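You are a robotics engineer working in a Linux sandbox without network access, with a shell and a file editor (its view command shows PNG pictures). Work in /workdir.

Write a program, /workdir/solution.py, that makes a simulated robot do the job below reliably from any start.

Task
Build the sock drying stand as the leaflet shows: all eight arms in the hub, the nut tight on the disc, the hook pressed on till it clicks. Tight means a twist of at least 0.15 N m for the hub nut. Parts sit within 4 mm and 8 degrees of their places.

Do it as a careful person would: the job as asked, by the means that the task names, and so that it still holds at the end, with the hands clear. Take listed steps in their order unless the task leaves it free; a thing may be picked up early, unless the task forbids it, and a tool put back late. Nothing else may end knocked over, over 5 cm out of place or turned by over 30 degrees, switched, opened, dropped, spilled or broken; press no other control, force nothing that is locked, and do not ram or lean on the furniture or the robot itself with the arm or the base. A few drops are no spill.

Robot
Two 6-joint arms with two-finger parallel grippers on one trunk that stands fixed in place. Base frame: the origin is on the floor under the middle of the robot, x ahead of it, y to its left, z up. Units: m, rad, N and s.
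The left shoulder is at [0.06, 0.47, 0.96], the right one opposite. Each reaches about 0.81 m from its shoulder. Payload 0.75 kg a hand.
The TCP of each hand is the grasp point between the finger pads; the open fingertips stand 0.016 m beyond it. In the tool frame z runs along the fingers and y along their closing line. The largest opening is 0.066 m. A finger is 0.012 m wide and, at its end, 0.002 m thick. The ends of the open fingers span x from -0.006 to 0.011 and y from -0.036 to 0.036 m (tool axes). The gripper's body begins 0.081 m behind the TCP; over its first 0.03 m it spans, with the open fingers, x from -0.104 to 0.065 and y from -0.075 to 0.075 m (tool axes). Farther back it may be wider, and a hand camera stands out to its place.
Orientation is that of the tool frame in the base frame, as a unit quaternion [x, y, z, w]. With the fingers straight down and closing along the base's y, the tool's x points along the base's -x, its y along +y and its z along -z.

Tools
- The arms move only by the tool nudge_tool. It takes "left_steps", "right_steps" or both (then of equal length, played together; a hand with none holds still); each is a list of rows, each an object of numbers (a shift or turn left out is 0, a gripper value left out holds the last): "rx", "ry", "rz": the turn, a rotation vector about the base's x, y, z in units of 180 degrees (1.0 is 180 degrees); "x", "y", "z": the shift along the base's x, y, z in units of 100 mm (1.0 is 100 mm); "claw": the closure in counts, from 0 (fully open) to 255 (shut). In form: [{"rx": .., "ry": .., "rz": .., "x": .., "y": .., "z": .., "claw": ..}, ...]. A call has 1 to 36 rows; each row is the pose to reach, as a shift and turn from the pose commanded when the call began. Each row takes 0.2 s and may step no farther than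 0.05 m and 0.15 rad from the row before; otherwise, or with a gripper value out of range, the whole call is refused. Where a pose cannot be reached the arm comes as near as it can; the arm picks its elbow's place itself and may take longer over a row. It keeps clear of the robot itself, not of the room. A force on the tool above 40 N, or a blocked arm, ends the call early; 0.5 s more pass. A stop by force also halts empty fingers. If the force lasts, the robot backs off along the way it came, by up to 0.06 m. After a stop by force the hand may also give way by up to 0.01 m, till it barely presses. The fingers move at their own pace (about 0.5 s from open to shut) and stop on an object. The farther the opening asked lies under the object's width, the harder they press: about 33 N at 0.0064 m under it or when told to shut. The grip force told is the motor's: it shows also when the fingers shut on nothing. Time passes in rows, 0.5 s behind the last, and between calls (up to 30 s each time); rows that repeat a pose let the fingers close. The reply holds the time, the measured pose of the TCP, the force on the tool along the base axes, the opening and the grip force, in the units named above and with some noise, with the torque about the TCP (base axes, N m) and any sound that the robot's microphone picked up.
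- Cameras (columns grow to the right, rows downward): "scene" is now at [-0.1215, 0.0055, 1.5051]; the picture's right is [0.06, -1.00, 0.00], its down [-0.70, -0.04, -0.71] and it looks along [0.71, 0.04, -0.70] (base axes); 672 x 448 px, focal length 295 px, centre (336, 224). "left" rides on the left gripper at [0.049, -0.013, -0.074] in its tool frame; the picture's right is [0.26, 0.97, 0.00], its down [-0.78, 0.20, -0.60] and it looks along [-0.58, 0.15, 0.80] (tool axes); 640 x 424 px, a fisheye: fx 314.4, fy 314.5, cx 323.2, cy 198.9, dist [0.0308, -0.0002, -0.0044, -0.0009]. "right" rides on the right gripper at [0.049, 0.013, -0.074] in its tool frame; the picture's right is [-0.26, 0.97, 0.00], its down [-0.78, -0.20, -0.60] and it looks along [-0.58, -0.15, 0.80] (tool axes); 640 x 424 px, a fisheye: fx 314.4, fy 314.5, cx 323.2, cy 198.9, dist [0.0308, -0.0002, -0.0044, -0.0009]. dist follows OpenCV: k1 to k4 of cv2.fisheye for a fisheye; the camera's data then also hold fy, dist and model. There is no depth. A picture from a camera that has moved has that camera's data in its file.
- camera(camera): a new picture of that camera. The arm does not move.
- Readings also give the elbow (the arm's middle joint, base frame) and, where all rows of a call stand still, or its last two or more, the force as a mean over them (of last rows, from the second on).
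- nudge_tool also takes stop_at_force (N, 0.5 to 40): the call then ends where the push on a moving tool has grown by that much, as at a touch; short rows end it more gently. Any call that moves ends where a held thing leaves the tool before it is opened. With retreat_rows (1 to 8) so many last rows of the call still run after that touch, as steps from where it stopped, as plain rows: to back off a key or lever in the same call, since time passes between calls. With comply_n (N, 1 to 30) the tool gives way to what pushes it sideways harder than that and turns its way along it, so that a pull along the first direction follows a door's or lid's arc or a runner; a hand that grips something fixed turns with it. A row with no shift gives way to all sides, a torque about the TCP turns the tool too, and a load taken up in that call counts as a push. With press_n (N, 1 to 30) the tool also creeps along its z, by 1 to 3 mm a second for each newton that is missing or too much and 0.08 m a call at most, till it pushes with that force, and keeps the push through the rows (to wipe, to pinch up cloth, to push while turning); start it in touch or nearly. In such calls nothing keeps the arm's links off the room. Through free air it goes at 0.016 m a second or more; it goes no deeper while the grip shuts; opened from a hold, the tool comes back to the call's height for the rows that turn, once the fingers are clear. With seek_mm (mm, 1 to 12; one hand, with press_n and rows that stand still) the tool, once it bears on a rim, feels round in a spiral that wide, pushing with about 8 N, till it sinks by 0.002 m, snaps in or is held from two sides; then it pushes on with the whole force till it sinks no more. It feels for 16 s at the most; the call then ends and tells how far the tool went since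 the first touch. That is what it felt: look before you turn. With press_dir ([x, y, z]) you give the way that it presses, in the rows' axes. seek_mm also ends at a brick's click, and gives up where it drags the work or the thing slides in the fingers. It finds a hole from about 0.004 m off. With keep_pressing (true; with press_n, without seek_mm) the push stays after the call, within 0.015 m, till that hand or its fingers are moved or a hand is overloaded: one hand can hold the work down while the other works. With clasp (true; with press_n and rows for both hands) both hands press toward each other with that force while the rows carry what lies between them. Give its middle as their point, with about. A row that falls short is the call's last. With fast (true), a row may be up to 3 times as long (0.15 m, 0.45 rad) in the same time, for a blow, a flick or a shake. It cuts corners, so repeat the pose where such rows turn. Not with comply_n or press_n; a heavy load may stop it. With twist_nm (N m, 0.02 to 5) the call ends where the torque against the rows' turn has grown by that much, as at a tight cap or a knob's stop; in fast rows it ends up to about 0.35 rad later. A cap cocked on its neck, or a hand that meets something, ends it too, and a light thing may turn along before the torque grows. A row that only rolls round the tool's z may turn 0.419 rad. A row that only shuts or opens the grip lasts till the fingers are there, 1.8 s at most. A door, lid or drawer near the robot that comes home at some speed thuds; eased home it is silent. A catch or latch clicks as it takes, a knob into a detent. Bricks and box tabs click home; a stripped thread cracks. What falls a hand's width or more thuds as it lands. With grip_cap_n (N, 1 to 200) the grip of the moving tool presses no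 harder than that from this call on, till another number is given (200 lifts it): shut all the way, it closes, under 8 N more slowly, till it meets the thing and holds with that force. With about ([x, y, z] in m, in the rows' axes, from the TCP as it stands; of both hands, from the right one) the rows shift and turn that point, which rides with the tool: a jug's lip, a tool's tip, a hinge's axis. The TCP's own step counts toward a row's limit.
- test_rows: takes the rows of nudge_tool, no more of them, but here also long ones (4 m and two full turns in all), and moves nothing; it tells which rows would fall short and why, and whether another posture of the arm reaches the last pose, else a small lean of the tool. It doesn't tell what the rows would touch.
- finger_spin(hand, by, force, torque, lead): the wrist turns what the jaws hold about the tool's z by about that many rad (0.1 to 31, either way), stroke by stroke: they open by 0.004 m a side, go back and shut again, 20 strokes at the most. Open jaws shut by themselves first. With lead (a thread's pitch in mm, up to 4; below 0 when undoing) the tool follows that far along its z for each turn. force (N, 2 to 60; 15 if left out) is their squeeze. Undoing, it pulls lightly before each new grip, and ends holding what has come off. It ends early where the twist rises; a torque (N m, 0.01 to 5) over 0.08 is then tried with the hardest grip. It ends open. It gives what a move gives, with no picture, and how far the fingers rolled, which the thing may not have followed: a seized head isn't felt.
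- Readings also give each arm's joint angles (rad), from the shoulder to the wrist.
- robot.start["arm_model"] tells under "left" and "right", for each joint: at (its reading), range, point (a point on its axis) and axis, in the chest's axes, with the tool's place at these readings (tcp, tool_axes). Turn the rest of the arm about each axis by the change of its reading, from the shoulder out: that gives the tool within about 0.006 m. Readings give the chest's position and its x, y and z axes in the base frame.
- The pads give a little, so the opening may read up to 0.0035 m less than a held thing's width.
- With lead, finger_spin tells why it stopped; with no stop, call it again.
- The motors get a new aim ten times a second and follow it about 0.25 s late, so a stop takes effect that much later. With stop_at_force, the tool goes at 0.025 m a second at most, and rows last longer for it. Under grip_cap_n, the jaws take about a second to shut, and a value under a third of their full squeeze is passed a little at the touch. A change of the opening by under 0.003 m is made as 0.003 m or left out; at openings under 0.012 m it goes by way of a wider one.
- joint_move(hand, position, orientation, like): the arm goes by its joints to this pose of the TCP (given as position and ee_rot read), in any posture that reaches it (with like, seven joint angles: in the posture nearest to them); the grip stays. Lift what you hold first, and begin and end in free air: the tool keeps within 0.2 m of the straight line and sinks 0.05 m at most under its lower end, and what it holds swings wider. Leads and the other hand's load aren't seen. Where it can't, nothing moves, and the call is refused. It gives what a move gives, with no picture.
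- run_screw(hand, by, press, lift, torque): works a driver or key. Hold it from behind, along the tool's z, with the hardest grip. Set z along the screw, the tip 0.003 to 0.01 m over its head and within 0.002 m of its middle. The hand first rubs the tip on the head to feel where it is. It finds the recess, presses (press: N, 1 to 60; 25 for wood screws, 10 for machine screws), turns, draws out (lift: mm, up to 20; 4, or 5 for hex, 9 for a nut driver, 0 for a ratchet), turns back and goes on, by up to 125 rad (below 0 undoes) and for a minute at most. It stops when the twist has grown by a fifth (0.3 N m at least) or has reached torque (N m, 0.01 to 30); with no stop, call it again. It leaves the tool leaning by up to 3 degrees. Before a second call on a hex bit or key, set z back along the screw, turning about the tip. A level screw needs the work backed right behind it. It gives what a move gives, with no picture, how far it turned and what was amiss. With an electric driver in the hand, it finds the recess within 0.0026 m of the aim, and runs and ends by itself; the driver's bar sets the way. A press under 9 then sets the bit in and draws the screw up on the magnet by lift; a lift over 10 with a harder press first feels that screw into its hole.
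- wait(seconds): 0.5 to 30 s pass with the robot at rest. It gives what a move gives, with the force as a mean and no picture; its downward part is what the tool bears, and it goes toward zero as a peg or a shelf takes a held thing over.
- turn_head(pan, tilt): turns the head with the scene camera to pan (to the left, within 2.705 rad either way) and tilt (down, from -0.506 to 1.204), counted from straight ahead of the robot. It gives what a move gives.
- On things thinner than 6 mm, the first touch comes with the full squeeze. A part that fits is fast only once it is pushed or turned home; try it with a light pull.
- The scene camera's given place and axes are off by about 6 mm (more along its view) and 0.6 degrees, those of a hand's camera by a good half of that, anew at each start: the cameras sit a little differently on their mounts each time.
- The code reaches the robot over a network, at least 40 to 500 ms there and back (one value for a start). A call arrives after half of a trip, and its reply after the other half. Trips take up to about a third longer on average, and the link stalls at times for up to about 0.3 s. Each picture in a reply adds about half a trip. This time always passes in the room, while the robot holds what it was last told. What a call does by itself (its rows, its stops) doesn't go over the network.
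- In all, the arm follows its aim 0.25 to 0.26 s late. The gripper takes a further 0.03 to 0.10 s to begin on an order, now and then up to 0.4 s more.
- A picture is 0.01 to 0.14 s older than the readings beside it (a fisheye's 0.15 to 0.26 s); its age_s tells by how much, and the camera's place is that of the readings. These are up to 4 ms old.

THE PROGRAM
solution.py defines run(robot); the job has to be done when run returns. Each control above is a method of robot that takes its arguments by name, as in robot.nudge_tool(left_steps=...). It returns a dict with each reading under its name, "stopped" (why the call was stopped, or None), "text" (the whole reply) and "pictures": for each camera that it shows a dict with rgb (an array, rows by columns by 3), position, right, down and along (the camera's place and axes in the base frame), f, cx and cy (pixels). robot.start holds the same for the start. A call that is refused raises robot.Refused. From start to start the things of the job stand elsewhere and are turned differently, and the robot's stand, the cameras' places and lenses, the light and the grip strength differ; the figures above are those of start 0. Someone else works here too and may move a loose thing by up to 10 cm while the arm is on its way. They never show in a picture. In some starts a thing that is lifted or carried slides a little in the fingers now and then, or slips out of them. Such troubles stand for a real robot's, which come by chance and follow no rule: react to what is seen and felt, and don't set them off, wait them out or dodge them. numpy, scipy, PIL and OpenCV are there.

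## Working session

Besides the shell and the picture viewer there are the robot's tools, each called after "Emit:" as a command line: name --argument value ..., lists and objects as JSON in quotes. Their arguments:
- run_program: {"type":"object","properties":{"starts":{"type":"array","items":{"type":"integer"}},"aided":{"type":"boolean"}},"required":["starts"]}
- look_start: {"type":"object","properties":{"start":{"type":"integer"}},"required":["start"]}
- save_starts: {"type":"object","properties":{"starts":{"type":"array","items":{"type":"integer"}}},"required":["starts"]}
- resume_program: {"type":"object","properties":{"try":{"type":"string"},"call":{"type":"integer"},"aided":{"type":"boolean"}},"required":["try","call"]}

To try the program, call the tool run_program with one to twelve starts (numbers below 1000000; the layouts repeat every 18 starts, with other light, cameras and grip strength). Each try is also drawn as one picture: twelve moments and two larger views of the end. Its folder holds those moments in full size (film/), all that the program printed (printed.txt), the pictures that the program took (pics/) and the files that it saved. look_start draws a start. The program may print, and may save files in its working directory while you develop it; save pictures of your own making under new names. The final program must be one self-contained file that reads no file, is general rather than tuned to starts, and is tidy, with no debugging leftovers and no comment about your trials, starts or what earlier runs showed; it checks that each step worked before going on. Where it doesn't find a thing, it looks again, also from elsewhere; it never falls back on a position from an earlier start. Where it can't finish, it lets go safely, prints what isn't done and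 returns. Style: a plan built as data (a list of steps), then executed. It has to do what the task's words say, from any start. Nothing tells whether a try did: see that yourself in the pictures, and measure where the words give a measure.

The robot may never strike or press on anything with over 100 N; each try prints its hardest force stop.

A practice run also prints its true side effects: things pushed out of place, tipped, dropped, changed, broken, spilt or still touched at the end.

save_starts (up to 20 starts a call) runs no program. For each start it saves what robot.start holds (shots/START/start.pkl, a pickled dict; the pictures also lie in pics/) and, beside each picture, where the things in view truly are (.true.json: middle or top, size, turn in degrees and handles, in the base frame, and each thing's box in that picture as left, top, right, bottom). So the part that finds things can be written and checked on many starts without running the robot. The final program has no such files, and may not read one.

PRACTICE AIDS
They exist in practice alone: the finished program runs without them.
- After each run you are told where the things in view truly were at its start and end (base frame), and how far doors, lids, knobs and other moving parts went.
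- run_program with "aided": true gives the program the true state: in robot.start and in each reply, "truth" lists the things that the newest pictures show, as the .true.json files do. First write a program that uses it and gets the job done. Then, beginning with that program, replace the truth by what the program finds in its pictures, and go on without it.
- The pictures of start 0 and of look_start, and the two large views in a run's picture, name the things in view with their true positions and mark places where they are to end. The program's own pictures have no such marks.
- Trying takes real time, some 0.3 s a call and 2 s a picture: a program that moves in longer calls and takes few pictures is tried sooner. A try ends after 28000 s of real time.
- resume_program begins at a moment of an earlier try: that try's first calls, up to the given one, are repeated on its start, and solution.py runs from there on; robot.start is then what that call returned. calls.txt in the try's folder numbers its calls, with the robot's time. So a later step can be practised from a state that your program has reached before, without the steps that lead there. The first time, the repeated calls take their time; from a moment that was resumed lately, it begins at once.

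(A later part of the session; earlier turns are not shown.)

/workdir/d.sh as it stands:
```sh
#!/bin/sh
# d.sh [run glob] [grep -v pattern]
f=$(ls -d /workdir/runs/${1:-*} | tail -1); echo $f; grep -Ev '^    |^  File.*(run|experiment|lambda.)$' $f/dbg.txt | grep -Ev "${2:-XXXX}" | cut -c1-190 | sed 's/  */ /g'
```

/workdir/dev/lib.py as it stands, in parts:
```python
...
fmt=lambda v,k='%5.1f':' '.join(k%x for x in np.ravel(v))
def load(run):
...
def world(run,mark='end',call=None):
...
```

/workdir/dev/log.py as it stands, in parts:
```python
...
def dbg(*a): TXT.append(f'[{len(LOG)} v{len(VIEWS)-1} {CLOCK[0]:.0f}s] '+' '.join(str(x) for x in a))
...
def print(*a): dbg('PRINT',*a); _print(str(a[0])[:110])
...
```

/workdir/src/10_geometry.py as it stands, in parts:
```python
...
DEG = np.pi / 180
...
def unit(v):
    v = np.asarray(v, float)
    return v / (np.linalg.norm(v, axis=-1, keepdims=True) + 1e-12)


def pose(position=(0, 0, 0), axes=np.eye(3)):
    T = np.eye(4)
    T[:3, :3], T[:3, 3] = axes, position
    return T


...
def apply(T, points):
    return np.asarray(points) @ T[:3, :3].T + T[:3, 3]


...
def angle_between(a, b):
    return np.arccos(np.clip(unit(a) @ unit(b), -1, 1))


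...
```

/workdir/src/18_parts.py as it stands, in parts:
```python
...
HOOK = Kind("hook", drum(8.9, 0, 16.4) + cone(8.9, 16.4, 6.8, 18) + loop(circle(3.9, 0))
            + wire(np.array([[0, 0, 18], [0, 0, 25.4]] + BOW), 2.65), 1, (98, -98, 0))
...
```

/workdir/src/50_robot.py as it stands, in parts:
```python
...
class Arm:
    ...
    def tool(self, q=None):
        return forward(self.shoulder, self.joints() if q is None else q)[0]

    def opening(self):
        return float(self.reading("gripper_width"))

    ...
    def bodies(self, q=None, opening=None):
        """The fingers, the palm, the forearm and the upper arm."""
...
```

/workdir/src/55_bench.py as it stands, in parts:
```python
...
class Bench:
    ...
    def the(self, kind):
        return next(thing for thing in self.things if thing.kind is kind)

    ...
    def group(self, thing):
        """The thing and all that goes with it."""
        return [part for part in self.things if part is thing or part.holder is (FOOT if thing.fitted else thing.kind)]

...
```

```bash
cd /workdir; tail -1 runs/027_start0/dbg.txt; ./d.sh '027_start0' | sed -n '/STEP hub/,/MARK hub/p' | grep -v "travel\|settled" | cut -c1-110 | awk '!/feel/ || NR%3==0'
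```

```text
[779 v144 1246s] cpu 82.423837394 wall 2016.9197928905487
[116 v39 205s] STEP hub onto the pole
[116 v39 205s] fetch hub (0.6146930500548622, 1, 83, [0, 0])
[116 v39 205s] grasp hub right lean 40 x up 0.64 skew 0 cost 0.1
[119 v40 214s] refit hub m 0.65 s 206 -0.4 0.0 -0.8 -0.4 -0.6 -3.6 
[124 v40 221s] shut 0.057 32.8 1.1 0.1 0.9 3.3 -7.3 3.6
[129 v42 238s] refit hub m 0.62 s 265 0.4 -0.5 -0.3 1.6 -3.3 -1.2 
[129 v42 238s] refit pole m 0.75 s 76 -0.5 0.8 -0.8 -0.0 1.2 -15.4 
[129 v42 238s] socket [0.5376168092378154, 0.017551116958105465]
[135 v44 243s] refit hub m 0.60 s 257 0.1 0.1 -0.1 2.8 -0.7 -0.5 
[135 v44 243s] refit pole m 0.68 s 70 -0.0 0.1 -0.1 0.2 -0.5 -1.8 
[139 v44 248s] feel 1.6 2.9 0.8 14.8 -0.8 -25.2 [4.6 3.3 8.4]
[142 v44 251s] feel 0.7 1.5 0.9 11.3 -6.7 24.0 [-8.6 -8.1 2.4]
[145 v44 254s] feel -0.1 0.9 0.6 15.0 -5.5 -44.3 [9.9 9.7 3. ]
[148 v44 257s] feel -0.4 0.6 1.0 12.8 -1.2 42.1 [-6.4 -5.8 2.9]
[149 v44 258s] PRINT Trouble with 'hub onto the pole': the hub does not find its way in.
[149 v44 258s] MARK fail149
[149 v44 258s] 
[151 v44 261s] sits 0.0 -1.1 42.6 -2.3 -3.4 3.1
[156 v46 276s] refit hub m 0.60 s 261 -0.2 -0.9 0.1 -19.9 5.5 -0.0 
[156 v46 276s] refit pole m 0.74 s 76 0.1 0.9 -0.2 0.9 -2.3 10.9 
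[156 v46 276s] socket [0.5518882102991879, 0.01635648385335081]
[162 v48 281s] refit hub m 0.59 s 253 -0.0 0.0 -0.0 0.8 0.8 -0.1 
[162 v48 281s] refit pole m 0.68 s 71 0.3 0.2 -0.0 0.2 -0.7 1.5 
[168 v48 288s] feel 0.8 3.0 1.4 9.8 -8.9 -11.7 [3.7 1.2 5.2]
[171 v48 291s] feel -0.4 1.3 1.1 4.6 -8.9 26.2 [-7.3 -6.2 3.6]
[174 v48 294s] feel 0.9 0.6 1.2 8.8 -5.2 -37.9 [9.4 9.4 1.6]
[177 v48 297s] feel -0.5 0.8 1.0 8.7 -3.3 53.7 [-8.4 -8. 2.2]
[178 v48 298s] PRINT Trouble with 'hub onto the pole': the hub does not find its way in.
[178 v48 298s] MARK fail178
[178 v48 298s] 
[180 v48 301s] sits -1.3 -0.5 43.9 -5.1 6.8 -3.9
[185 v50 317s] refit hub m 0.62 s 268 -0.4 -1.5 0.1 -32.4 9.1 0.4 
[185 v50 317s] refit pole m 0.76 s 79 -0.8 0.3 -0.2 -1.0 2.8 -14.9 
[185 v50 317s] socket [0.573729048963856, 0.01418286823663869]
[191 v52 322s] refit hub m 0.61 s 261 -0.0 0.2 -0.0 3.5 0.7 -0.2 
[191 v52 322s] refit pole m 0.77 s 79 0.2 0.0 -0.1 -0.0 0.0 0.4 
[197 v52 328s] feel 2.7 1.8 1.3 12.9 -7.6 -19.3 [3.3 3. 6.6]
[200 v52 331s] feel 0.5 0.9 1.3 8.7 -7.7 32.9 [-6.6 -6.8 2.4]
[203 v52 334s] feel -0.3 0.3 1.0 8.1 -11.0 -33.1 [7.9 9.9 3. ]
[206 v52 338s] feel 1.0 -0.2 -1.0 8.0 -2.8 49.0 [-6.7 -6.4 1.1]
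[208 v52 340s] push 1.0 0.6 -0.4 27.1 21.0 -0.5 -10.0 [-6.3 -6.7 7.1]
[209 v52 342s] push 1.0 1.1 0.4 26.8 25.2 -5.6 -8.7 [-4.7 -7.2 10.1]
[210 v52 344s] push 6.5 0.9 0.2 26.7 9.4 -0.7 -4.8 [-2.2 -4.5 7. ]
[211 v52 346s] push 12.0 -2.3 -4.7 6.7 -28.0 11.2 7.0 [-0.6 3.5 4.8]
[212 v52 348s] push 12.0 -0.6 -2.4 1.4 -4.0 0.4 6.4 [-2.5 -0.6 14.1]
[216 v54 351s] refit pole m 0.61 s 24 -0.5 0.3 -0.0 -0.1 -0.6 0.8 
[216 v54 351s] refit hub m 0.56 s 264 0.1 0.9 1.3 9.6 -0.5 -16.3 
[216 v54 351s] sits 0.9 1.8 2.7 -5.3 2.2 -10.6
[216 v54 351s] MARK hub
```

View /workdir/runs/027_start0/film.png

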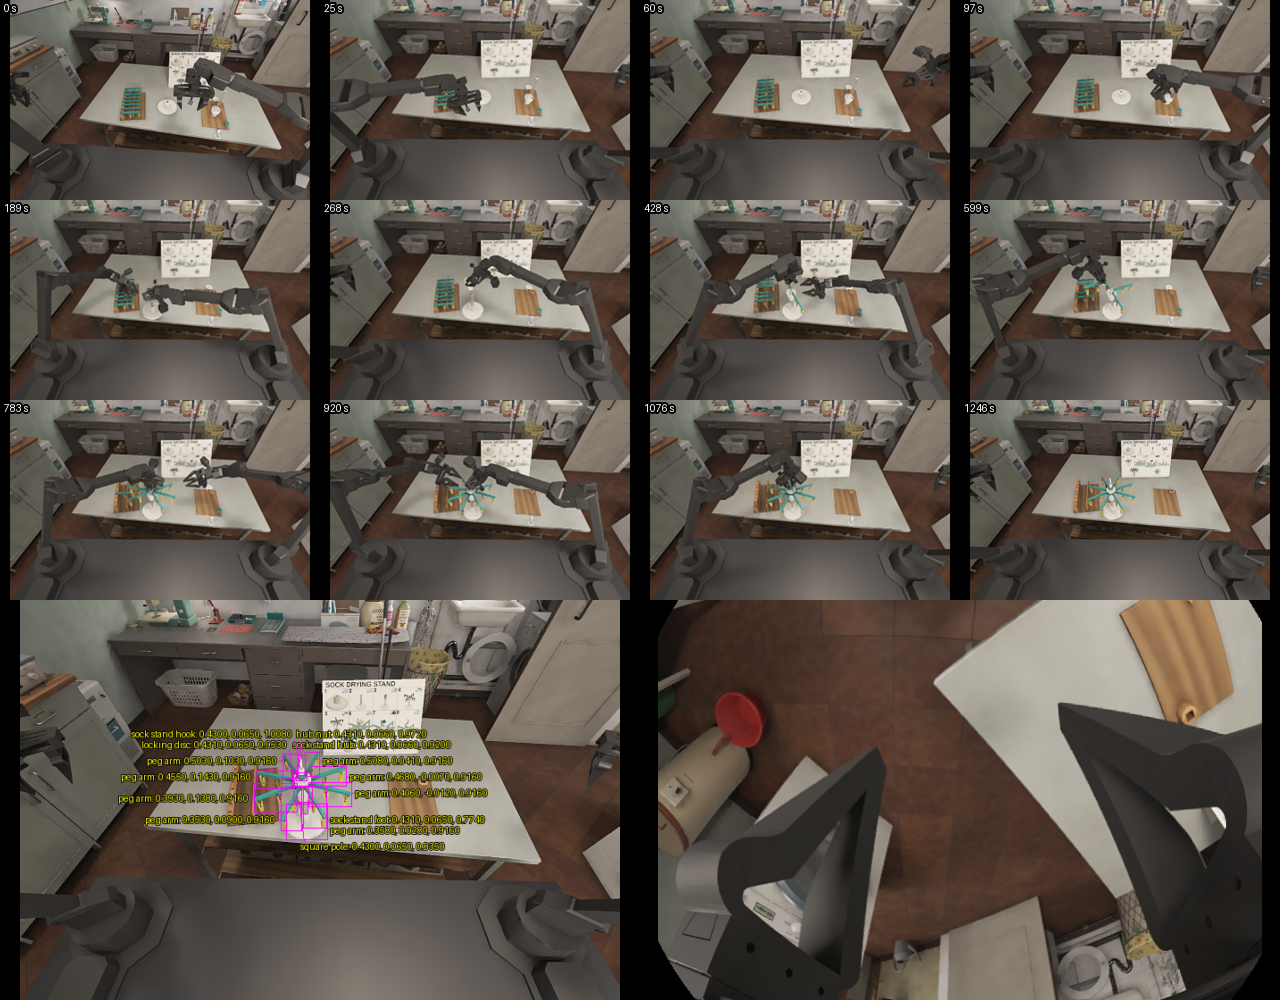

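```bash
cd /workdir && cat > dev/sum.py <<'E'
import sys,glob,re
for d in sorted(glob.glob(f'/workdir/runs/{sys.argv[1]}*')):
    try: T=open(d+'/dbg.txt').read()
    except OSError: continue
    out=[]
    for blk in re.split(r'\] STEP ',T)[1:]:
        n=blk.split('\n')[0].split(); n=''.join(n[:1+(n[0]=='arm')]).replace('arm','a')
        seq=''.join({'feel':'f','push':'p','PRINT':'!','stroke':'s','press':'P','relay':'R','search':'S','wider':'w','drag':'d'}.get((l.split('] ')+[''])[1].split()[0] if len((l.split('] ')+[''])[1].split()) else '','') for l in blk.split('\n'))
        out.append(n+':'+re.sub(r'(.)\1+',lambda m:m.group(1)+str(len(m.group(0))),seq))
    print(d[14:],' '.join(out[1:-1]),'wall',T.split()[-1][:4])
E
python3 dev/sum.py 027; ./d.sh '027_start0' | awk -F'[][ ]' '($2>=135 && $2<=141) || ($2>=162 && $2<=169)'; ./d.sh '027_start3' | sed -n '/STEP hub/,/MARK hub/p' | tail -12; ./d.sh '027_start0' | sed -n '/STEP arm 4/,/MARK arm4/p' | grep -v "travel\|MARK" | cut -c1-110 | awk '!/feel/{n=0} /feel/{n++} n<5'
```

```text
027_start0 place:d4 pole:f4p3 hub:f12!f12!f12p5 a1:f2p a2:f2p a3:w2fpw a4:wf12!f12!f2p a5:f2p2 a6:wfp a7:Rf2p a8:f2pw disc:f2p nut:wf2s13w hook:!2w2f10P6 wall 2016
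027_start3 place:d2 pole:f2p4 hub:f2p3 a1:fp a2:wf2p2 a3:f2p2 a4:fp a5:f2p2w!wfp2w a6:wfp2 a7:f2p2 a8:f2p2 disc:f8p2 nut:wf12s13 hook:f2pP5 wall 1836
[135 v44 243s] refit hub m 0.60 s 257 0.1 0.1 -0.1 2.8 -0.7 -0.5 
[135 v44 243s] refit pole m 0.68 s 70 -0.0 0.1 -0.1 0.2 -0.5 -1.8 
[137 v44 246s] settled 2 -0.1 0.2 0.1 11.9 -6.1 -5.7 | trim -1 -6 1 -0 -1 7
[138 v44 247s] feel 1.1 1.3 0.9 9.4 -0.8 -6.4 [2.1 2.2 5.7]
[139 v44 248s] feel 1.6 2.9 0.8 14.8 -0.8 -25.2 [4.6 3.3 8.4]
[140 v44 249s] feel 1.5 2.4 0.8 19.5 -7.2 16.1 [4.9 6.4 7.5]
[141 v44 250s] feel 1.9 3.2 1.0 13.6 -2.2 -35.2 [ 0.7 -0.7 8.4]
[162 v48 281s] refit hub m 0.59 s 253 -0.0 0.0 -0.0 0.8 0.8 -0.1 
[162 v48 281s] refit pole m 0.68 s 71 0.3 0.2 -0.0 0.2 -0.7 1.5 
[166 v48 286s] settled 3 1.4 -0.4 -0.4 -11.0 -1.6 0.8 | trim 1 -5 -11 -4 4 4
[167 v48 287s] feel -0.5 2.4 1.4 8.9 -4.3 1.4 [-2.5 -0.3 3.7]
[168 v48 288s] feel 0.8 3.0 1.4 9.8 -8.9 -11.7 [3.7 1.2 5.2]
[169 v48 289s] feel -1.2 1.2 1.4 6.4 -3.9 25.4 [-6. -5.9 2.5]
[135 v44 254s] refit hub m 0.58 s 245 0.0 -0.1 -0.0 -2.5 -0.3 1.0 
[135 v44 254s] refit pole m 0.66 s 57 0.1 -0.3 -0.7 -0.2 -0.4 -3.0 
[138 v44 258s] settled 3 -0.4 0.2 -0.9 11.5 -1.9 -3.2 | trim 0 -5 -1 2 1 2
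[139 v44 259s] feel 0.4 -0.0 -3.2 0.7 1.0 -4.2 [0.2 1.9 2.9]
[140 v44 260s] feel 0.8 -0.1 -4.2 1.6 -2.3 -15.9 [-1. -6.8 0. ]
[141 v44 262s] push 1.0 -0.8 -0.3 17.4 0.4 -2.1 -3.4 [0.7 2.5 1.9]
[142 v44 263s] push 1.0 -0.3 -0.3 2.7 -1.2 -3.2 -1.7 [-0.1 1.2 3.2]
[143 v44 264s] push 1.0 0.6 -0.4 -0.2 -0.5 -1.3 -4.1 [ 0.2 -0.4 3.7]
[147 v46 267s] refit pole m 0.00 s 0 0.0 0.0 0.0 0.0 0.0 0.0 
[147 v46 267s] refit hub m 0.62 s 280 -0.4 0.0 0.6 1.7 -0.1 -0.8 
[147 v46 267s] sits 0.1 0.5 0.4 -1.2 1.7 -1575.7
[147 v46 267s] MARK hub
[300 v75 488s] STEP arm 4 into the hub
[300 v75 488s] fetch arm (0.8469248559332423, 0, 52, [0, 0])
[300 v75 488s] grasp arm left lean 15 x up 0.26 skew 0 cost 0.1
[303 v76 501s] refit arm m 0.58 s 49 -0.1 1.4 0.0 -1.2 2.6 0.5 
[305 v76 503s] settled 0 -0.1 0.2 0.9 -2.4 -3.0 1.6 | trim 1 -4 4 -1 -3 -1
[307 v76 506s] settled 0 -0.0 0.2 0.3 -1.4 0.5 -2.6 | trim 2 -6 5 -1 -4 3
[308 v76 507s] shut 0.007 33.1 0.4 -0.3 -0.5 1.0 -3.1 4.4
[314 v78 525s] refit arm m 0.45 s 51 -0.6 0.4 0.5 -5.4 -3.0 1.3 
[314 v78 525s] refit hub m 0.55 s 177 -0.8 -0.3 1.1 8.9 1.5 -0.1 
[316 v78 528s] settled 0 -0.1 -0.2 0.9 -2.9 -0.7 -0.1 | trim 0 -2 1 -2 -1 1
[318 v80 528s] wider m 0.45 s 60 -0.4 0.1 -0.3 12.8 6.4 2.8
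[318 v80 528s] refit arm m 0.43 s 58 -0.4 0.0 -0.2 9.0 2.7 1.8 
[318 v80 528s] refit hub m 0.53 s 168 -0.1 -0.1 0.2 0.3 0.3 0.8 
[322 v80 533s] settled 3 0.4 0.4 -0.5 -5.4 -0.9 -2.2 | trim 1 -8 -1 1 -2 4
[323 v80 534s] feel 2.1 -2.4 0.8 -8.4 -13.6 -3.6 [ 3.4 -4.7 8.9]
[324 v80 535s] feel 1.8 -2.1 0.7 -9.3 -12.2 -17.7 [ 1.6 -3. 7.2]
[325 v80 536s] feel 2.1 -2.2 0.7 -11.4 -13.1 17.0 [ 1.7 -0.6 7.9]
[326 v80 537s] feel 1.4 -1.3 0.6 -9.8 -13.1 -26.9 [ 2.2 -1.9 6. ]
[334 v80 545s] PRINT Trouble with 'arm 4 into the hub': the arm does not find its way in.
[334 v80 545s] 
[336 v80 548s] sits 0.2 -0.1 20.9 -5.0 -8.6 3.2
[343 v82 568s] refit arm m 0.53 s 60 0.2 -0.1 0.2 -10.7 -4.6 4.2 
[343 v82 568s] refit hub m 0.57 s 181 -0.4 -0.2 -0.2 2.1 3.3 -3.9 
[345 v82 572s] settled 0 -0.7 -0.6 0.6 1.7 -1.9 -4.3 | trim -3 -1 -1 2 2 1
[347 v84 572s] refit arm m 0.45 s 63 -0.2 0.2 -0.4 15.2 4.3 0.5 
[347 v84 572s] refit hub m 0.53 s 167 0.1 0.0 0.1 -0.0 -0.3 0.9 
[351 v84 576s] settled 3 -0.5 0.9 -0.3 -6.2 2.3 -0.6 | trim 0 -3 -5 0 6 0
[352 v84 577s] feel 1.0 -1.5 0.7 -8.3 -5.8 -6.1 [ 7. -7. 3.5]
[353 v84 578s] feel 1.0 -1.5 0.5 -9.2 -9.7 -13.3 [-0.5 -0.1 6.2]
[354 v84 579s] feel 0.6 -0.9 0.4 -6.2 -3.5 24.0 [-4.7 5.7 5.6]
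[355 v84 580s] feel 1.1 -0.8 0.7 -7.1 -9.3 -27.7 [-4.1 3.1 6.9]
[363 v84 588s] PRINT Trouble with 'arm 4 into the hub': the arm does not find its way in.
[363 v84 588s] 
[365 v84 591s] sits 0.2 -0.8 21.0 -4.0 -12.1 5.6
[372 v86 612s] refit arm m 0.48 s 55 0.2 -0.2 0.3 -15.9 -5.1 4.2 
[372 v86 612s] refit hub m 0.54 s 171 0.2 -0.1 -0.1 1.0 -0.0 -0.5 
[374 v86 615s] settled 0 -0.7 -0.5 0.9 0.3 2.4 -2.6 | trim -1 1 -5 -2 6 2
[376 v88 615s] refit arm m 0.45 s 63 -0.1 0.1 -0.3 12.7 4.3 0.8 
[376 v88 615s] refit hub m 0.53 s 166 -0.2 0.2 0.2 0.7 0.1 -0.3 
[380 v88 619s] settled 3 1.0 -0.1 0.1 -8.7 -0.8 -0.8 | trim 1 -4 -1 -2 -2 1
[381 v88 620s] feel 0.2 -0.1 -2.2 -6.1 -2.3 -0.8 [0.9 0.6 3.1]
[382 v88 621s] feel -1.5 1.2 -5.6 -1.0 3.2 -13.4 [-3. 0.9 1.8]
[383 v88 623s] push 1.0 0.0 0.6 -0.3 -4.7 2.0 -1.7 [-0.1 0.6 3.9]
[387 v90 625s] refit hub m 0.52 s 153 -0.3 0.5 -0.1 -7.1 -2.9 0.7 
[387 v90 625s] refit arm m 0.56 s 125 -0.4 1.1 -0.2 -58.2 -42.8 8.6 
[387 v90 625s] sits 0.5 -0.4 -0.2 -6.9 67.0 6.7
```

```bash
cd /workdir && cat dev/fits.py; python3 dev/fits.py 027_start0 0.14 hub 0 43 44 53 54; cat > /tmp/a.py <<'E'
exec(open('/workdir/dev/lib.py').read())
for run in ('027_start0','027_start3'):
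  L,V,D=load(run)
  for a,b in zip(V,V[1:]):
    if b.call==a.call+1 and a.fits and a.camera!=b.camera and V[a.n-1].camera==b.camera and V[a.n-1].fits and V[a.n-1].fits[0][0]==a.fits[0][0]:
        p=(a.pose@a.fits[0][1])[:3,3]; u,v=p-a.pose[:3,3],p-b.pose[:3,3]
        print(a.n,a.fits[0][0],fmt(unit(u),'%5.2f'),'|',fmt(unit(v),'%5.2f'),'angle %.0f'%(angle_between(u,v)/DEG),'%.2f'%np.linalg.norm(v))
E
python3 /tmp/a.py
```

```text
# fits.py RUN size_mm kind local_z(mm or x,y,z) view...   overlays all stored fits
exec(open('/workdir/dev/lib.py').read())
L,V,D=load(sys.argv[1]+'*'); KINDS={k.name:k for k in list(globals().values()) if isinstance(k,Kind)}
size=float(sys.argv[2])*MM; p=np.array(eval(sys.argv[4]) if ',' in sys.argv[4] else (0,0,float(sys.argv[4])))*MM; ims=[]
for n in map(int,sys.argv[5:]):
    v=V[n]; F={k:v.pose@T for k,T,m in v.fits}
    if sys.argv[3] not in F: ims.append(cv2.resize(v.rgb,(400,265))); continue
    im,pr=crop(v,apply(F[sys.argv[3]],p),size,400)
    for k,T in F.items():
        P=Probe(KINDS[k].shape,T,v,[(KINDS[j].shape,U,0) for j,U in F.items() if j!=k],4)
        if P.count:
            for q,h in zip(pr(P.points),P.match(np.zeros(6),1.0)[0]): cv2.circle(im,tuple(int(x) for x in np.clip(q,-1e4,1e4)*16),16,(0,0,255) if h>0.3 else (255,0,0),-1,cv2.LINE_AA,4)
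    cv2.putText(im,f'{n}{v.camera[0]}',(5,20),0,0.6,(255,0,255),1); ims.append(im)
sheet(ims,min(4,len(ims)))
36 pole  0.11  0.11 -0.99 | -0.01 -0.84 -0.55 angle 63 0.22
43 hub -0.05  0.11 -0.99 |  0.22 -0.86  0.47 angle 124 0.17
45 hub -0.05  0.09 -0.99 |  0.20 -0.85  0.49 angle 125 0.18
47 hub -0.04  0.13 -0.99 |  0.22 -0.86  0.47 angle 126 0.17
49 hub -0.05  0.11 -0.99 |  0.19 -0.84  0.50 angle 127 0.18
51 hub -0.03  0.15 -0.99 |  0.21 -0.86  0.46 angle 126 0.17
58 arm -0.00 -0.19 -0.98 | -0.25  0.94 -0.23 angle 88 0.16
65 arm  0.47  0.50 -0.73 | -0.24  0.95 -0.21 angle 59 0.16
72 arm  0.52 -0.52 -0.68 |  0.69  0.67 -0.26 angle 79 0.21
79 arm -0.20  0.03 -0.98 |  0.94  0.24 -0.25 angle 87 0.21
81 arm -0.20  0.02 -0.98 |  0.95  0.24 -0.19 angle 90 0.21
83 arm -0.21  0.03 -0.98 |  0.94  0.23 -0.24 angle 87 0.22
85 arm -0.20  0.02 -0.98 |  0.95  0.25 -0.19 angle 90 0.21
87 arm -0.20  0.04 -0.98 |  0.94  0.24 -0.25 angle 86 0.22
94 arm  0.00 -0.73 -0.69 |  0.93 -0.26 -0.25 angle 69 0.22
101 arm -0.11  0.22 -0.97 |  0.97 -0.00 -0.24 angle 83 0.21
108 arm  0.76 -0.00 -0.65 |  0.25  0.93 -0.28 angle 68 0.29
115 arm -0.23 -0.10 -0.97 |  0.24  0.93 -0.27 angle 84 0.21
122 disc -0.10  0.06 -0.99 |  0.01 -0.99 -0.15 angle 85 0.17
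129 nut  0.65  0.62 -0.45 |  0.00 -0.99 -0.14 angle 123 0.17
140 hook -0.12  0.45 -0.88 |  0.01 -0.99 -0.16 angle 108 0.17
36 pole -0.07  0.03 -1.00 | -0.21 -0.79 -0.57 angle 56 0.22
43 hub -0.07  0.09 -0.99 | -0.24 -0.91  0.35 angle 114 0.17
50 arm -0.05 -0.11 -0.99 |  0.85  0.49 -0.22 angle 83 0.16
57 arm  0.50 -0.24 -0.83 |  0.84  0.49 -0.23 angle 61 0.16
64 arm -0.20 -0.43 -0.88 | -0.26  0.94 -0.24 angle 98 0.17
71 arm -0.01  0.19 -0.98 |  0.01  0.97 -0.26 angle 64 0.21
78 arm -0.20 -0.13 -0.97 | -0.00  0.97 -0.25 angle 83 0.21
85 arm -0.13 -0.12 -0.98 | -0.01  0.96 -0.27 angle 82 0.21
92 arm  0.50  0.18 -0.85 |  0.00  0.96 -0.27 angle 66 0.21
99 arm  0.18 -0.54 -0.83 |  0.97 -0.00 -0.26 angle 67 0.21
106 arm -0.13  0.21 -0.97 |  0.97 -0.01 -0.24 angle 84 0.22
113 disc -0.12  0.10 -0.99 | -0.50 -0.86 -0.14 angle 83 0.17
120 nut  0.53  0.47 -0.70 | -0.25 -0.96 -0.14 angle 119 0.16
129 hook -0.24  0.96 -0.14 | -0.25 -0.96 -0.16 angle 147 0.17
```

View /tmp/m.png

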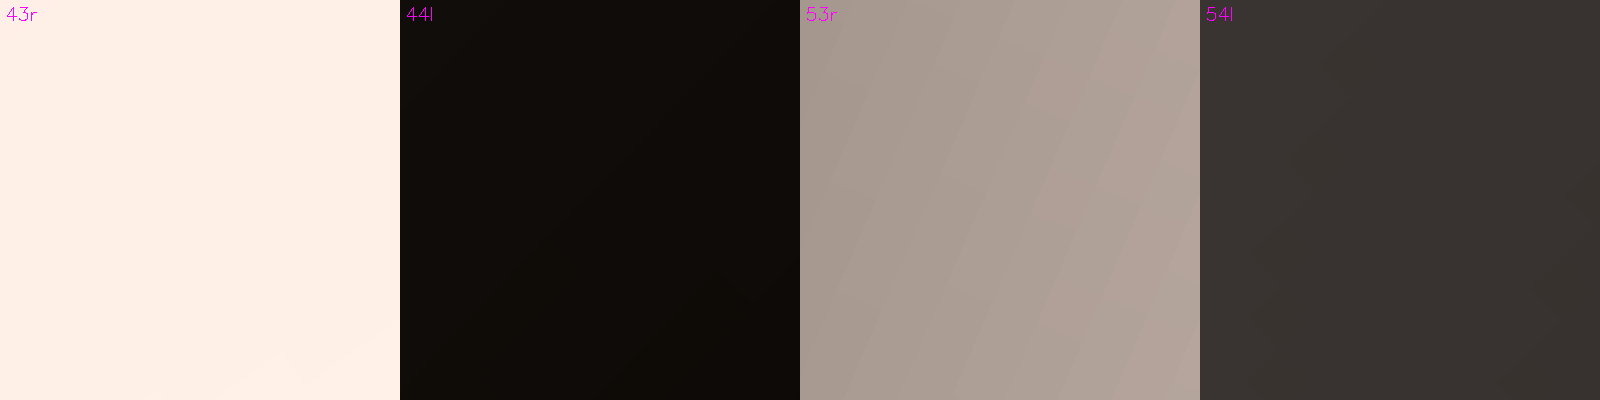

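```bash
cd /workdir && python3 dev/fits.py 027_start0 120 hub 0 43 44 53 54
```

```text
(no output)
```

View /tmp/m.png

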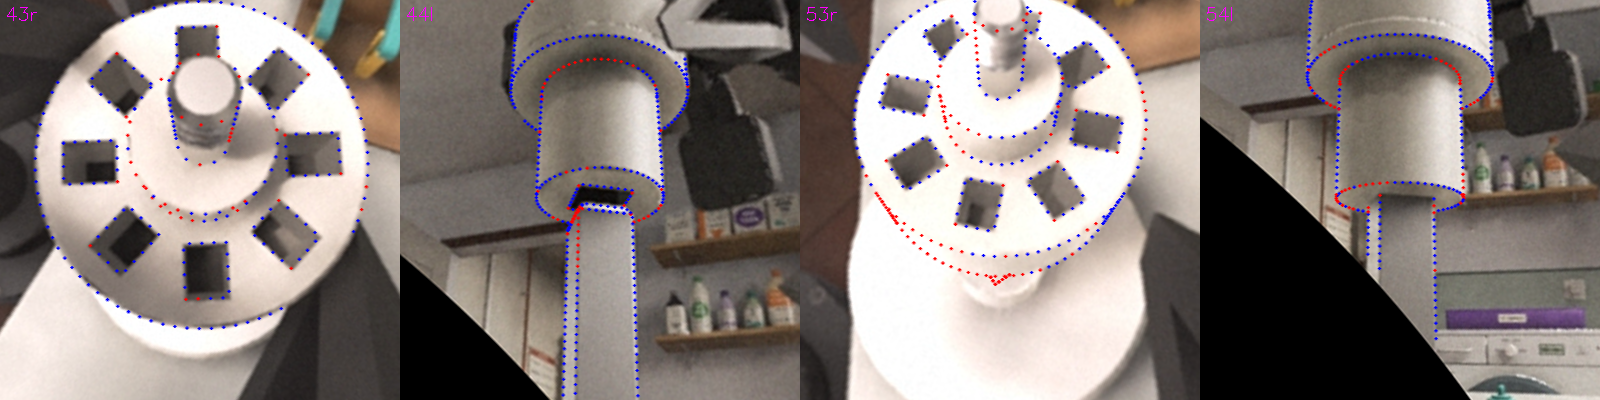

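```bash
cd /workdir && ./d.sh '027_start3' | sed -n '/STEP arm 5/,/PRINT/p' | tail -9; ./d.sh '027_start3' | sed -n '/STEP disc/,/stroke 0/p' | grep -v "travel\|MARK" | cut -c1-110 | grep "feel\|sits\|push\|grasp"; ./d.sh '027_start3' | grep "stroke\|gap\|press" | tail -9;  ./d.sh '027_start3' | grep roll | tail -9
```

```text
[287 v79 513s] feel -0.3 -1.8 -1.8 -6.3 -3.2 -4.2 [-0.5 -0.9 2.3]
[288 v79 514s] feel -0.5 -1.0 -3.4 -2.6 1.0 -15.0 [ 3.3 -8.7 0.3]
[289 v79 516s] push 1.0 0.3 -2.1 1.0 -4.6 -0.9 -1.3 [ 1.1 -5.4 9.8]
[290 v79 517s] push 1.0 0.4 -1.4 1.2 -3.5 -4.4 -2.8 [ 4.8 -9.2 1.9]
[294 v81 520s] refit hub m 0.60 s 148 -0.3 0.6 0.4 -2.1 -7.6 6.2 
[294 v81 520s] wider m 0.65 s 113 1.8 0.4 1.4 -123.6 -108.4 3.6
[294 v81 520s] refit arm m 0.62 s 96 2.3 0.8 -0.2 -66.5 -45.9 1.9 
[294 v81 520s] sits -3.5 1.4 0.8 69.4 40.3 -6.2
[294 v81 520s] PRINT Trouble with 'arm 5 into the hub': the arm does not sit right.
[411 v109 710s] grasp disc right lean 25 x up 0.42 skew 0 cost 0.2
[436 v114 760s] feel 0.5 2.7 0.3 12.5 -5.7 2.8 [0.4 1.7 4.9]
[437 v114 760s] feel 0.6 1.2 -0.1 8.0 -8.1 -7.5 [-0.3 -4.4 5.1]
[438 v114 762s] feel -0.1 2.1 0.1 9.0 -7.1 25.4 [ 3.8 10.6 2.8]
[439 v114 763s] feel 1.4 2.2 0.2 8.3 -7.4 -27.3 [ -5. -10.7 1.3]
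[440 v114 764s] feel -0.3 2.0 0.1 12.5 -4.6 31.5 [ 4.3 10.7 4.1]
[441 v114 765s] feel 2.2 1.0 -0.1 9.6 -6.5 -28.8 [-4.4 -9.6 2. ]
[442 v114 766s] feel 0.7 3.0 -0.0 9.7 -8.9 42.5 [4.4 9.3 4. ]
[443 v114 767s] feel -0.8 -1.1 -6.4 -2.8 0.4 -37.3 [-4. -9.8 -2.1]
[444 v114 768s] push 1.0 0.3 1.7 0.5 7.2 -5.9 6.3 [2. 4.3 5.9]
[445 v114 770s] push 1.0 0.3 1.0 0.2 3.8 -4.6 5.0 [-0.4 -2. 3.6]
[449 v116 773s] sits 0.5 -0.5 0.3 13.5 -5.8 1838.5
[449 v116 773s] grasp nut right lean 20 x up -0.34 skew 0 cost 0.2
[470 v121 815s] feel 0.8 3.3 -0.5 14.5 -4.7 4.2 [4.1 6.8 9.9]
[471 v121 816s] feel 1.0 2.2 -0.7 12.7 -8.6 -5.1 [1.8 2.6 9.2]
[472 v121 817s] feel 0.4 1.6 -0.7 10.8 -6.7 28.1 [ 3. 7.1 10.9]
[473 v121 818s] feel 0.6 1.5 -0.7 5.7 -0.7 -19.1 [ -4.6 -10.3 2.2]
[474 v121 819s] feel -0.8 1.4 -0.8 6.2 -5.4 33.3 [ 5.6 11.4 6.1]
[475 v121 820s] feel 0.6 0.9 -0.4 11.8 0.2 -28.8 [-4.2 -9. 2.4]
[476 v121 821s] feel 0.1 2.6 -0.7 9.1 -4.1 43.4 [ 0.4 1.8 11. ]
[477 v121 822s] feel -0.2 -0.8 -0.5 9.3 -3.8 -32.5 [ 6.2 11.1 4.9]
[478 v121 824s] feel -0.4 1.4 -0.8 4.4 -1.5 51.1 [-5.1 -6.7 4.3]
[479 v121 824s] feel -0.4 1.0 -0.8 9.0 -2.2 -41.0 [1.7 2.7 8.5]
[480 v121 826s] feel -0.7 0.4 -0.9 12.9 -1.8 57.4 [ 5.4 10.7 5.8]
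[481 v121 827s] feel 1.6 0.5 -4.3 -4.1 1.1 -46.9 [ -5.7 -12.6 0.2]
[485 v123 830s] sits -0.7 0.1 0.0 10.5 10.3 999.1
[485 v123 830s] grasp nut left lean 2 x up 0.02 skew 0 cost 0.0
[598 v124 1016s] stroke 11 16 0.08 0.00 0.0293
[607 v124 1029s] stroke 12 10 0.08 0.37 0.0293
[611 v125 1037s] gap 0.7
[611 v125 1037s] STEP hook pressed on till it clicks
[649 v133 1105s] press 6 0.2 0.3 -0.3 1.2 -4.6 1.5 [-3.3 -3.2 6.5]
[650 v133 1106s] press 9 0.1 0.5 -0.4 1.2 -5.5 1.1 [-1.8 -3.2 8.9]
[651 v133 1108s] press 12 -0.1 0.5 -0.3 -0.9 -2.5 6.6 [-5.3 -5.3 12.4]
[652 v133 1109s] press 15 0.1 -2.0 -0.4 -8.1 -10.2 -1.8 [ 4.9 6.1 12.7]
[653 v133 1110s] press 18 -0.0 -1.3 -1.1 -7.7 -10.7 5.5 [-5.6 -4.3 18.5]
[589 v124 1002s] roll 16 0.02 -0.2 -0.4 -2.0 0.0296 [-0.8 -1.8 5. ]
[595 v124 1011s] roll 4 0.05 -1.4 0.0 1.0 0.0296 [ 2.5 -5.6 0. ]
[596 v124 1012s] roll 8 0.04 -1.0 0.4 0.7 0.0296 [ 5.3 -7.1 0.5]
[597 v124 1014s] roll 12 0.07 -1.4 0.1 0.7 0.0296 [ 0.9 -2.3 -0.8]
[598 v124 1016s] roll 16 0.00 -1.0 0.6 0.4 0.0293 [ 3.7 -4.5 -0.3]
[604 v124 1025s] roll 4 0.14 -0.2 -0.5 -0.4 0.0293 [-4.2 8.2 0.9]
[605 v124 1026s] roll 5 0.10 -0.2 -0.8 -0.4 0.0293 [-0.5 0.6 3.6]
[606 v124 1028s] roll 9 0.30 0.2 -0.7 -0.5 0.0293 [-1.1 2.4 3.2]
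[607 v124 1029s] roll 10 0.37 0.2 -0.5 -0.6 0.0293 [-3.8 8.3 0.9]
```

```bash
cd /workdir && ./d.sh '027_start0' | sed -n '/STEP hook/,/MARK hook/p' | grep -v "MARK\|s] $" | cut -c1-130 | awk '!/feel/{n=0} /feel/{n++} n<3'; ./d.sh '027_start0' | grep "search\|agree"
```

```text
[700 v134 1136s] STEP hook pressed on till it clicks
[700 v134 1136s] fetch hook (1.3388474500235714, 1, 6, [0, 18])
[700 v134 1136s] grasp hook right lean 60 x up 0.87 skew 0 cost 0.0
[700 v134 1136s] travel left [0, 1] 0.53 -0.37 1.82 -0.00 1.70 0.00 room 30 30
[701 v134 1142s] travel right [0, 7, 1] 0.85 0.26 2.47 -1.36 0.60 2.49 room 30 23
[703 v135 1147s] refit hook m 0.51 s 71 -0.0 1.3 0.6 -3.5 -6.0 32.9 
[706 v135 1150s] settled 1 -0.8 0.7 0.5 0.9 -0.9 0.3 | trim 1 -2 1 -10 2 15
[710 v135 1155s] settled 1 1.6 -1.7 -1.0 -1.5 5.2 -12.3 | trim -23 13 -14 -3 -5 -6
[711 v135 1156s] TEXT ['stopped in row 1 (right hand): the force on the tool passed its limit at 54 N (the readings are from after
[711 v135 1156s] PRINT Trouble with 'hook pressed on till it clicks': stopped in row 1 (right hand): the force on the tool passed 
[714 v135 1160s] fetch hook (1.245008529774888, 1, 6, [0, 18])
[714 v135 1160s] grasp hook right lean 60 x up 0.87 skew 0 cost 0.0
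[714 v135 1160s] travel right [0, 1] 0.85 0.25 2.49 -1.41 0.59 2.51 room 20 22
[716 v136 1161s] refit hook m 0.55 s 77 -2.4 -6.1 0.0 -3.0 -4.2 -112.1 
[718 v136 1164s] settled 0 0.6 1.2 -0.3 2.5 -2.3 -0.9 | trim 2 3 -3 -2 0 5
[722 v136 1168s] settled 1 1.1 -1.3 -0.9 -0.7 3.6 -4.6 | trim -22 10 -7 -18 -14 -0
[723 v136 1169s] TEXT ['stopped in row 1 (right hand): the force on the tool passed its limit at 54 N (the readings are from after
[723 v136 1169s] PRINT Trouble with 'hook pressed on till it clicks': stopped in row 1 (right hand): the force on the tool passed 
[726 v136 1173s] fetch hook (1.2297113960214605, 1, 6, [0, 18])
[726 v136 1173s] grasp hook right lean 60 x up 0.87 skew 0 cost 0.0
[726 v136 1173s] travel right [0, 1] 0.87 0.27 2.45 -1.28 0.65 2.50 room 19 22
[728 v137 1174s] refit hook m 0.56 s 77 -2.7 -5.1 0.2 -2.0 -0.2 -98.9 
[730 v137 1177s] settled 0 1.1 0.1 0.4 5.1 -3.6 -2.1 | trim -3 -1 -0 -6 -2 7
[732 v137 1179s] settled 0 0.3 -0.1 -1.1 -0.3 -0.1 -0.2 | trim -4 3 -1 -11 -3 12
[733 v137 1180s] shut 0.0171 32.9 -0.2 -2.1 0.7 -3.8 -5.7 -4.4
[734 v137 1182s] travel right [0, 14, 1] 0.74 0.65 1.05 1.00 0.93 1.80 room 23 18
[735 v137 1189s] travel left [0, 1] -0.34 0.32 1.64 -1.25 1.23 1.80 room 30 30
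[738 v139 1195s] wider m 0.34 s 82 0.4 -0.3 -0.4 -20.8 29.2 -5.8
[738 v139 1195s] refit hook m 0.31 s 74 0.8 -0.3 -0.1 -15.1 12.3 -1.3 
[738 v139 1195s] refit nut m 0.42 s 63 0.7 -1.2 -0.6 -0.3 0.1 38.9 
[741 v139 1199s] settled 1 -0.7 0.0 1.7 6.5 -0.6 0.0 | trim -0 -5 -2 -1 0 -2
[743 v141 1199s] wider m 0.37 s 87 -0.3 -0.3 0.7 11.9 29.9 0.1
[743 v141 1199s] refit hook m 0.34 s 82 -0.2 -0.3 0.4 0.5 21.8 0.1 
[743 v141 1199s] refit nut m 0.45 s 69 0.6 -0.1 0.4 -0.2 0.2 4.4 
[747 v141 1203s] settled 3 0.4 -0.3 0.5 5.3 -10.6 -10.2 | trim 0 -4 5 -5 0 1
[748 v141 1204s] feel 0.0 1.2 1.3 10.4 -0.2 -3.5 [3.3 2.6 6.1]
[749 v141 1205s] feel -0.2 0.7 1.1 8.2 -7.6 -16.2 [9.9 7.7 2. ]
[761 v143 1216s] refit nut m 0.46 s 73 -0.1 -0.1 -0.5 -1.4 1.0 14.8 
[761 v143 1216s] refit hook m 0.36 s 87 -0.3 -0.4 -0.7 1.6 1.4 0.5 
[761 v143 1216s] sits 1.4 -0.5 -0.1 -8.1 -17.4 -1624.5
[761 v143 1216s] grasp hook left lean 50 x up -0.77 skew 0 cost 0.0
[761 v143 1216s] travel right [0, 1] -0.53 -0.37 1.81 0.00 1.70 -0.00 room 23 30
[762 v143 1222s] travel left [0, 1] -0.52 0.22 1.65 -0.93 0.91 1.42 room 30 19
[764 v144 1224s] refit hook m 0.44 s 59 0.1 1.3 0.1 1.2 0.7 -26.2 
[766 v144 1227s] settled 0 0.3 0.3 0.4 -0.3 -4.8 -0.4 | trim 0 -2 1 -0 -2 4
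[768 v144 1229s] settled 0 -0.8 -0.5 -0.4 0.5 0.7 -1.4 | trim -1 -2 2 -0 -3 4
[769 v144 1230s] shut 0.0168 32.7 1.2 -0.6 0.3 -1.0 -4.2 2.8
[770 v144 1231s] press 6 0.3 -0.9 -0.2 -0.3 -10.4 -4.8 [-4. 3.4 5.3]
[771 v144 1232s] press 9 0.3 -1.2 -0.4 1.0 -4.2 -2.6 [-6. 4.1 8.1]
[772 v144 1234s] press 12 -0.7 0.7 -0.4 4.3 -7.8 2.0 [ 5. -4. 10.8]
[773 v144 1235s] press 15 0.5 -0.5 -0.6 3.4 -7.5 -0.8 [-3.7 3.2 13.9]
[774 v144 1236s] press 18 0.6 -0.5 -0.7 6.9 -9.0 -3.9 [-5.6 2.3 15.9]
[775 v144 1237s] TEXT ['heard: snap']
[775 v144 1237s] press 21 -1.5 0.8 -1.7 9.9 -5.5 -7.1 [ 4.2 -4.4 18. ]
[68 v30 100s] agree [370. 315. 373. 130. 182. 134. 72. 184. 236. 20. 37. 130. 74. 216. 68. 175. 88. 203. 156. 117. 182. 90. 184. 76. 160. 237. 260. 348. 243. 256. 307.] -19 1 5 76 -1
[68 v30 100s] search foot m 0.43 s 416 564.5 11.0 744.1
[68 v30 100s] search full rack m 0.53 s 3123 564.1 269.8 742.8
[68 v30 100s] search hub board m 0.59 s 528 524.3 -328.0 743.5
[68 v30 100s] search leaflet m 0.78 s 528 901.8 -198.7 747.4
[68 v30 100s] search hub m 0.49 s 450 509.5 -325.9 753.2
[68 v30 100s] search disc m 0.57 s 107 674.3 -377.8 744.0
[68 v30 100s] search nut m 0.40 s 113 432.3 -393.3 752.5
[68 v30 100s] search hook m 0.49 s 134 378.3 -332.2 754.8
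```

```bash
cd /workdir && python3 dev/fits.py 027_start0 130 hook 12 135 136 137;  cat > /tmp/a.py <<'E'
exec(open('/workdir/dev/lib.py').read())
L,V,D=load('027_start0')
for n in list(range(705,713))+list(range(718,724))+[731,732,733]:
    w=world('027_start0','fail711',n); a=w.arms[1]; c=L[n-1]
    B=a.bodies()
    print(n,c['name'][:5],fmt(a.tool()[:3,3]*1e3),c['r'].get('right_ft_force'),c['r'].get('right_mean force'),a.opening(),'low',fmt([1e3*(apply(T,s.corners)[:,2].min()-w.bench.height) for s,T in B[:3]]))
print(w.bench.height, fmt(w.bench.the(HOOK).pose*1e3), apply(w.bench.the(HOOK).pose,HOOK.shape.cloud)[:,2].min())
E
python3 /tmp/a.py
```

```text
705 joint 346.4 -320.3 779.8 [-2.4, -2.4, 4.1] None 0.0329 low  19.5  18.5  49.9
706 joint 348.7 -321.1 779.9 [-3.7, -2.0, 2.4] None 0.0329 low  19.7  18.5  49.5
707 nudge 357.5 -323.2 764.0 [-2.7, -1.9, 3.4] None 0.0329 low   3.8   2.5  33.4
708 joint 359.0 -323.4 763.2 [-9.5, -2.0, 11.1] None 0.0333 low   3.1   1.8  32.6
709 joint 359.4 -323.1 763.2 [-14.6, -0.3, 20.1] None 0.0343 low   3.3   1.6  32.0
710 joint 359.3 -323.0 762.9 [-19.8, -1.2, 24.4] None 0.0339 low   2.9   1.4  32.0
711 nudge 359.0 -326.3 763.1 [3.2, 1.8, -0.3] [-20.31, -3.66, 24.43] 0.0269 low   2.8   1.9  32.1
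712 joint 359.0 -326.7 763.2 [-0.5, -0.6, 1.2] None 0.0273 low   2.9   2.0  32.2
718 joint 346.2 -324.3 780.5 [-3.3, -2.5, 4.0] None 0.0333 low  20.3  19.1  49.8
719 nudge 357.6 -328.0 763.9 [-3.7, -1.7, 3.9] None 0.0333 low   3.6   2.5  33.3
720 joint 358.0 -327.8 762.7 [-11.1, -1.5, 16.1] None 0.0336 low   2.5   1.4  32.1
721 joint 358.3 -327.6 762.8 [-15.5, 0.9, 21.6] None 0.0347 low   2.8   1.2  31.4
722 joint 358.2 -327.5 762.7 [-18.0, -0.4, 23.6] None 0.0343 low   2.6   1.3  31.5
723 nudge 356.6 -330.6 763.0 [1.1, 0.8, -1.2] [-19.36, -1.7, 24.06] 0.0276 low   2.8   1.8  31.8
731 nudge 356.1 -332.0 764.5 [-3.8, -1.0, 3.9] None 0.0333 low   4.4   3.2  33.8
732 joint 357.3 -332.2 763.1 [-8.4, -1.8, 11.6] None 0.0339 low   3.0   1.7  32.2
733 nudge 357.4 -334.4 762.7 [-7.0, -2.8, 7.7] [-7.35, -2.48, 10.34] 0.0171 low   2.2   1.6  31.1
0.7434601771138446 -350.6 -121.1 -928.7 378.3 -935.8   6.7 352.5 -330.8 -36.5 992.6 -115.6 755.4   0.0   0.0   0.0 1000.0 0.7446260175999792
```

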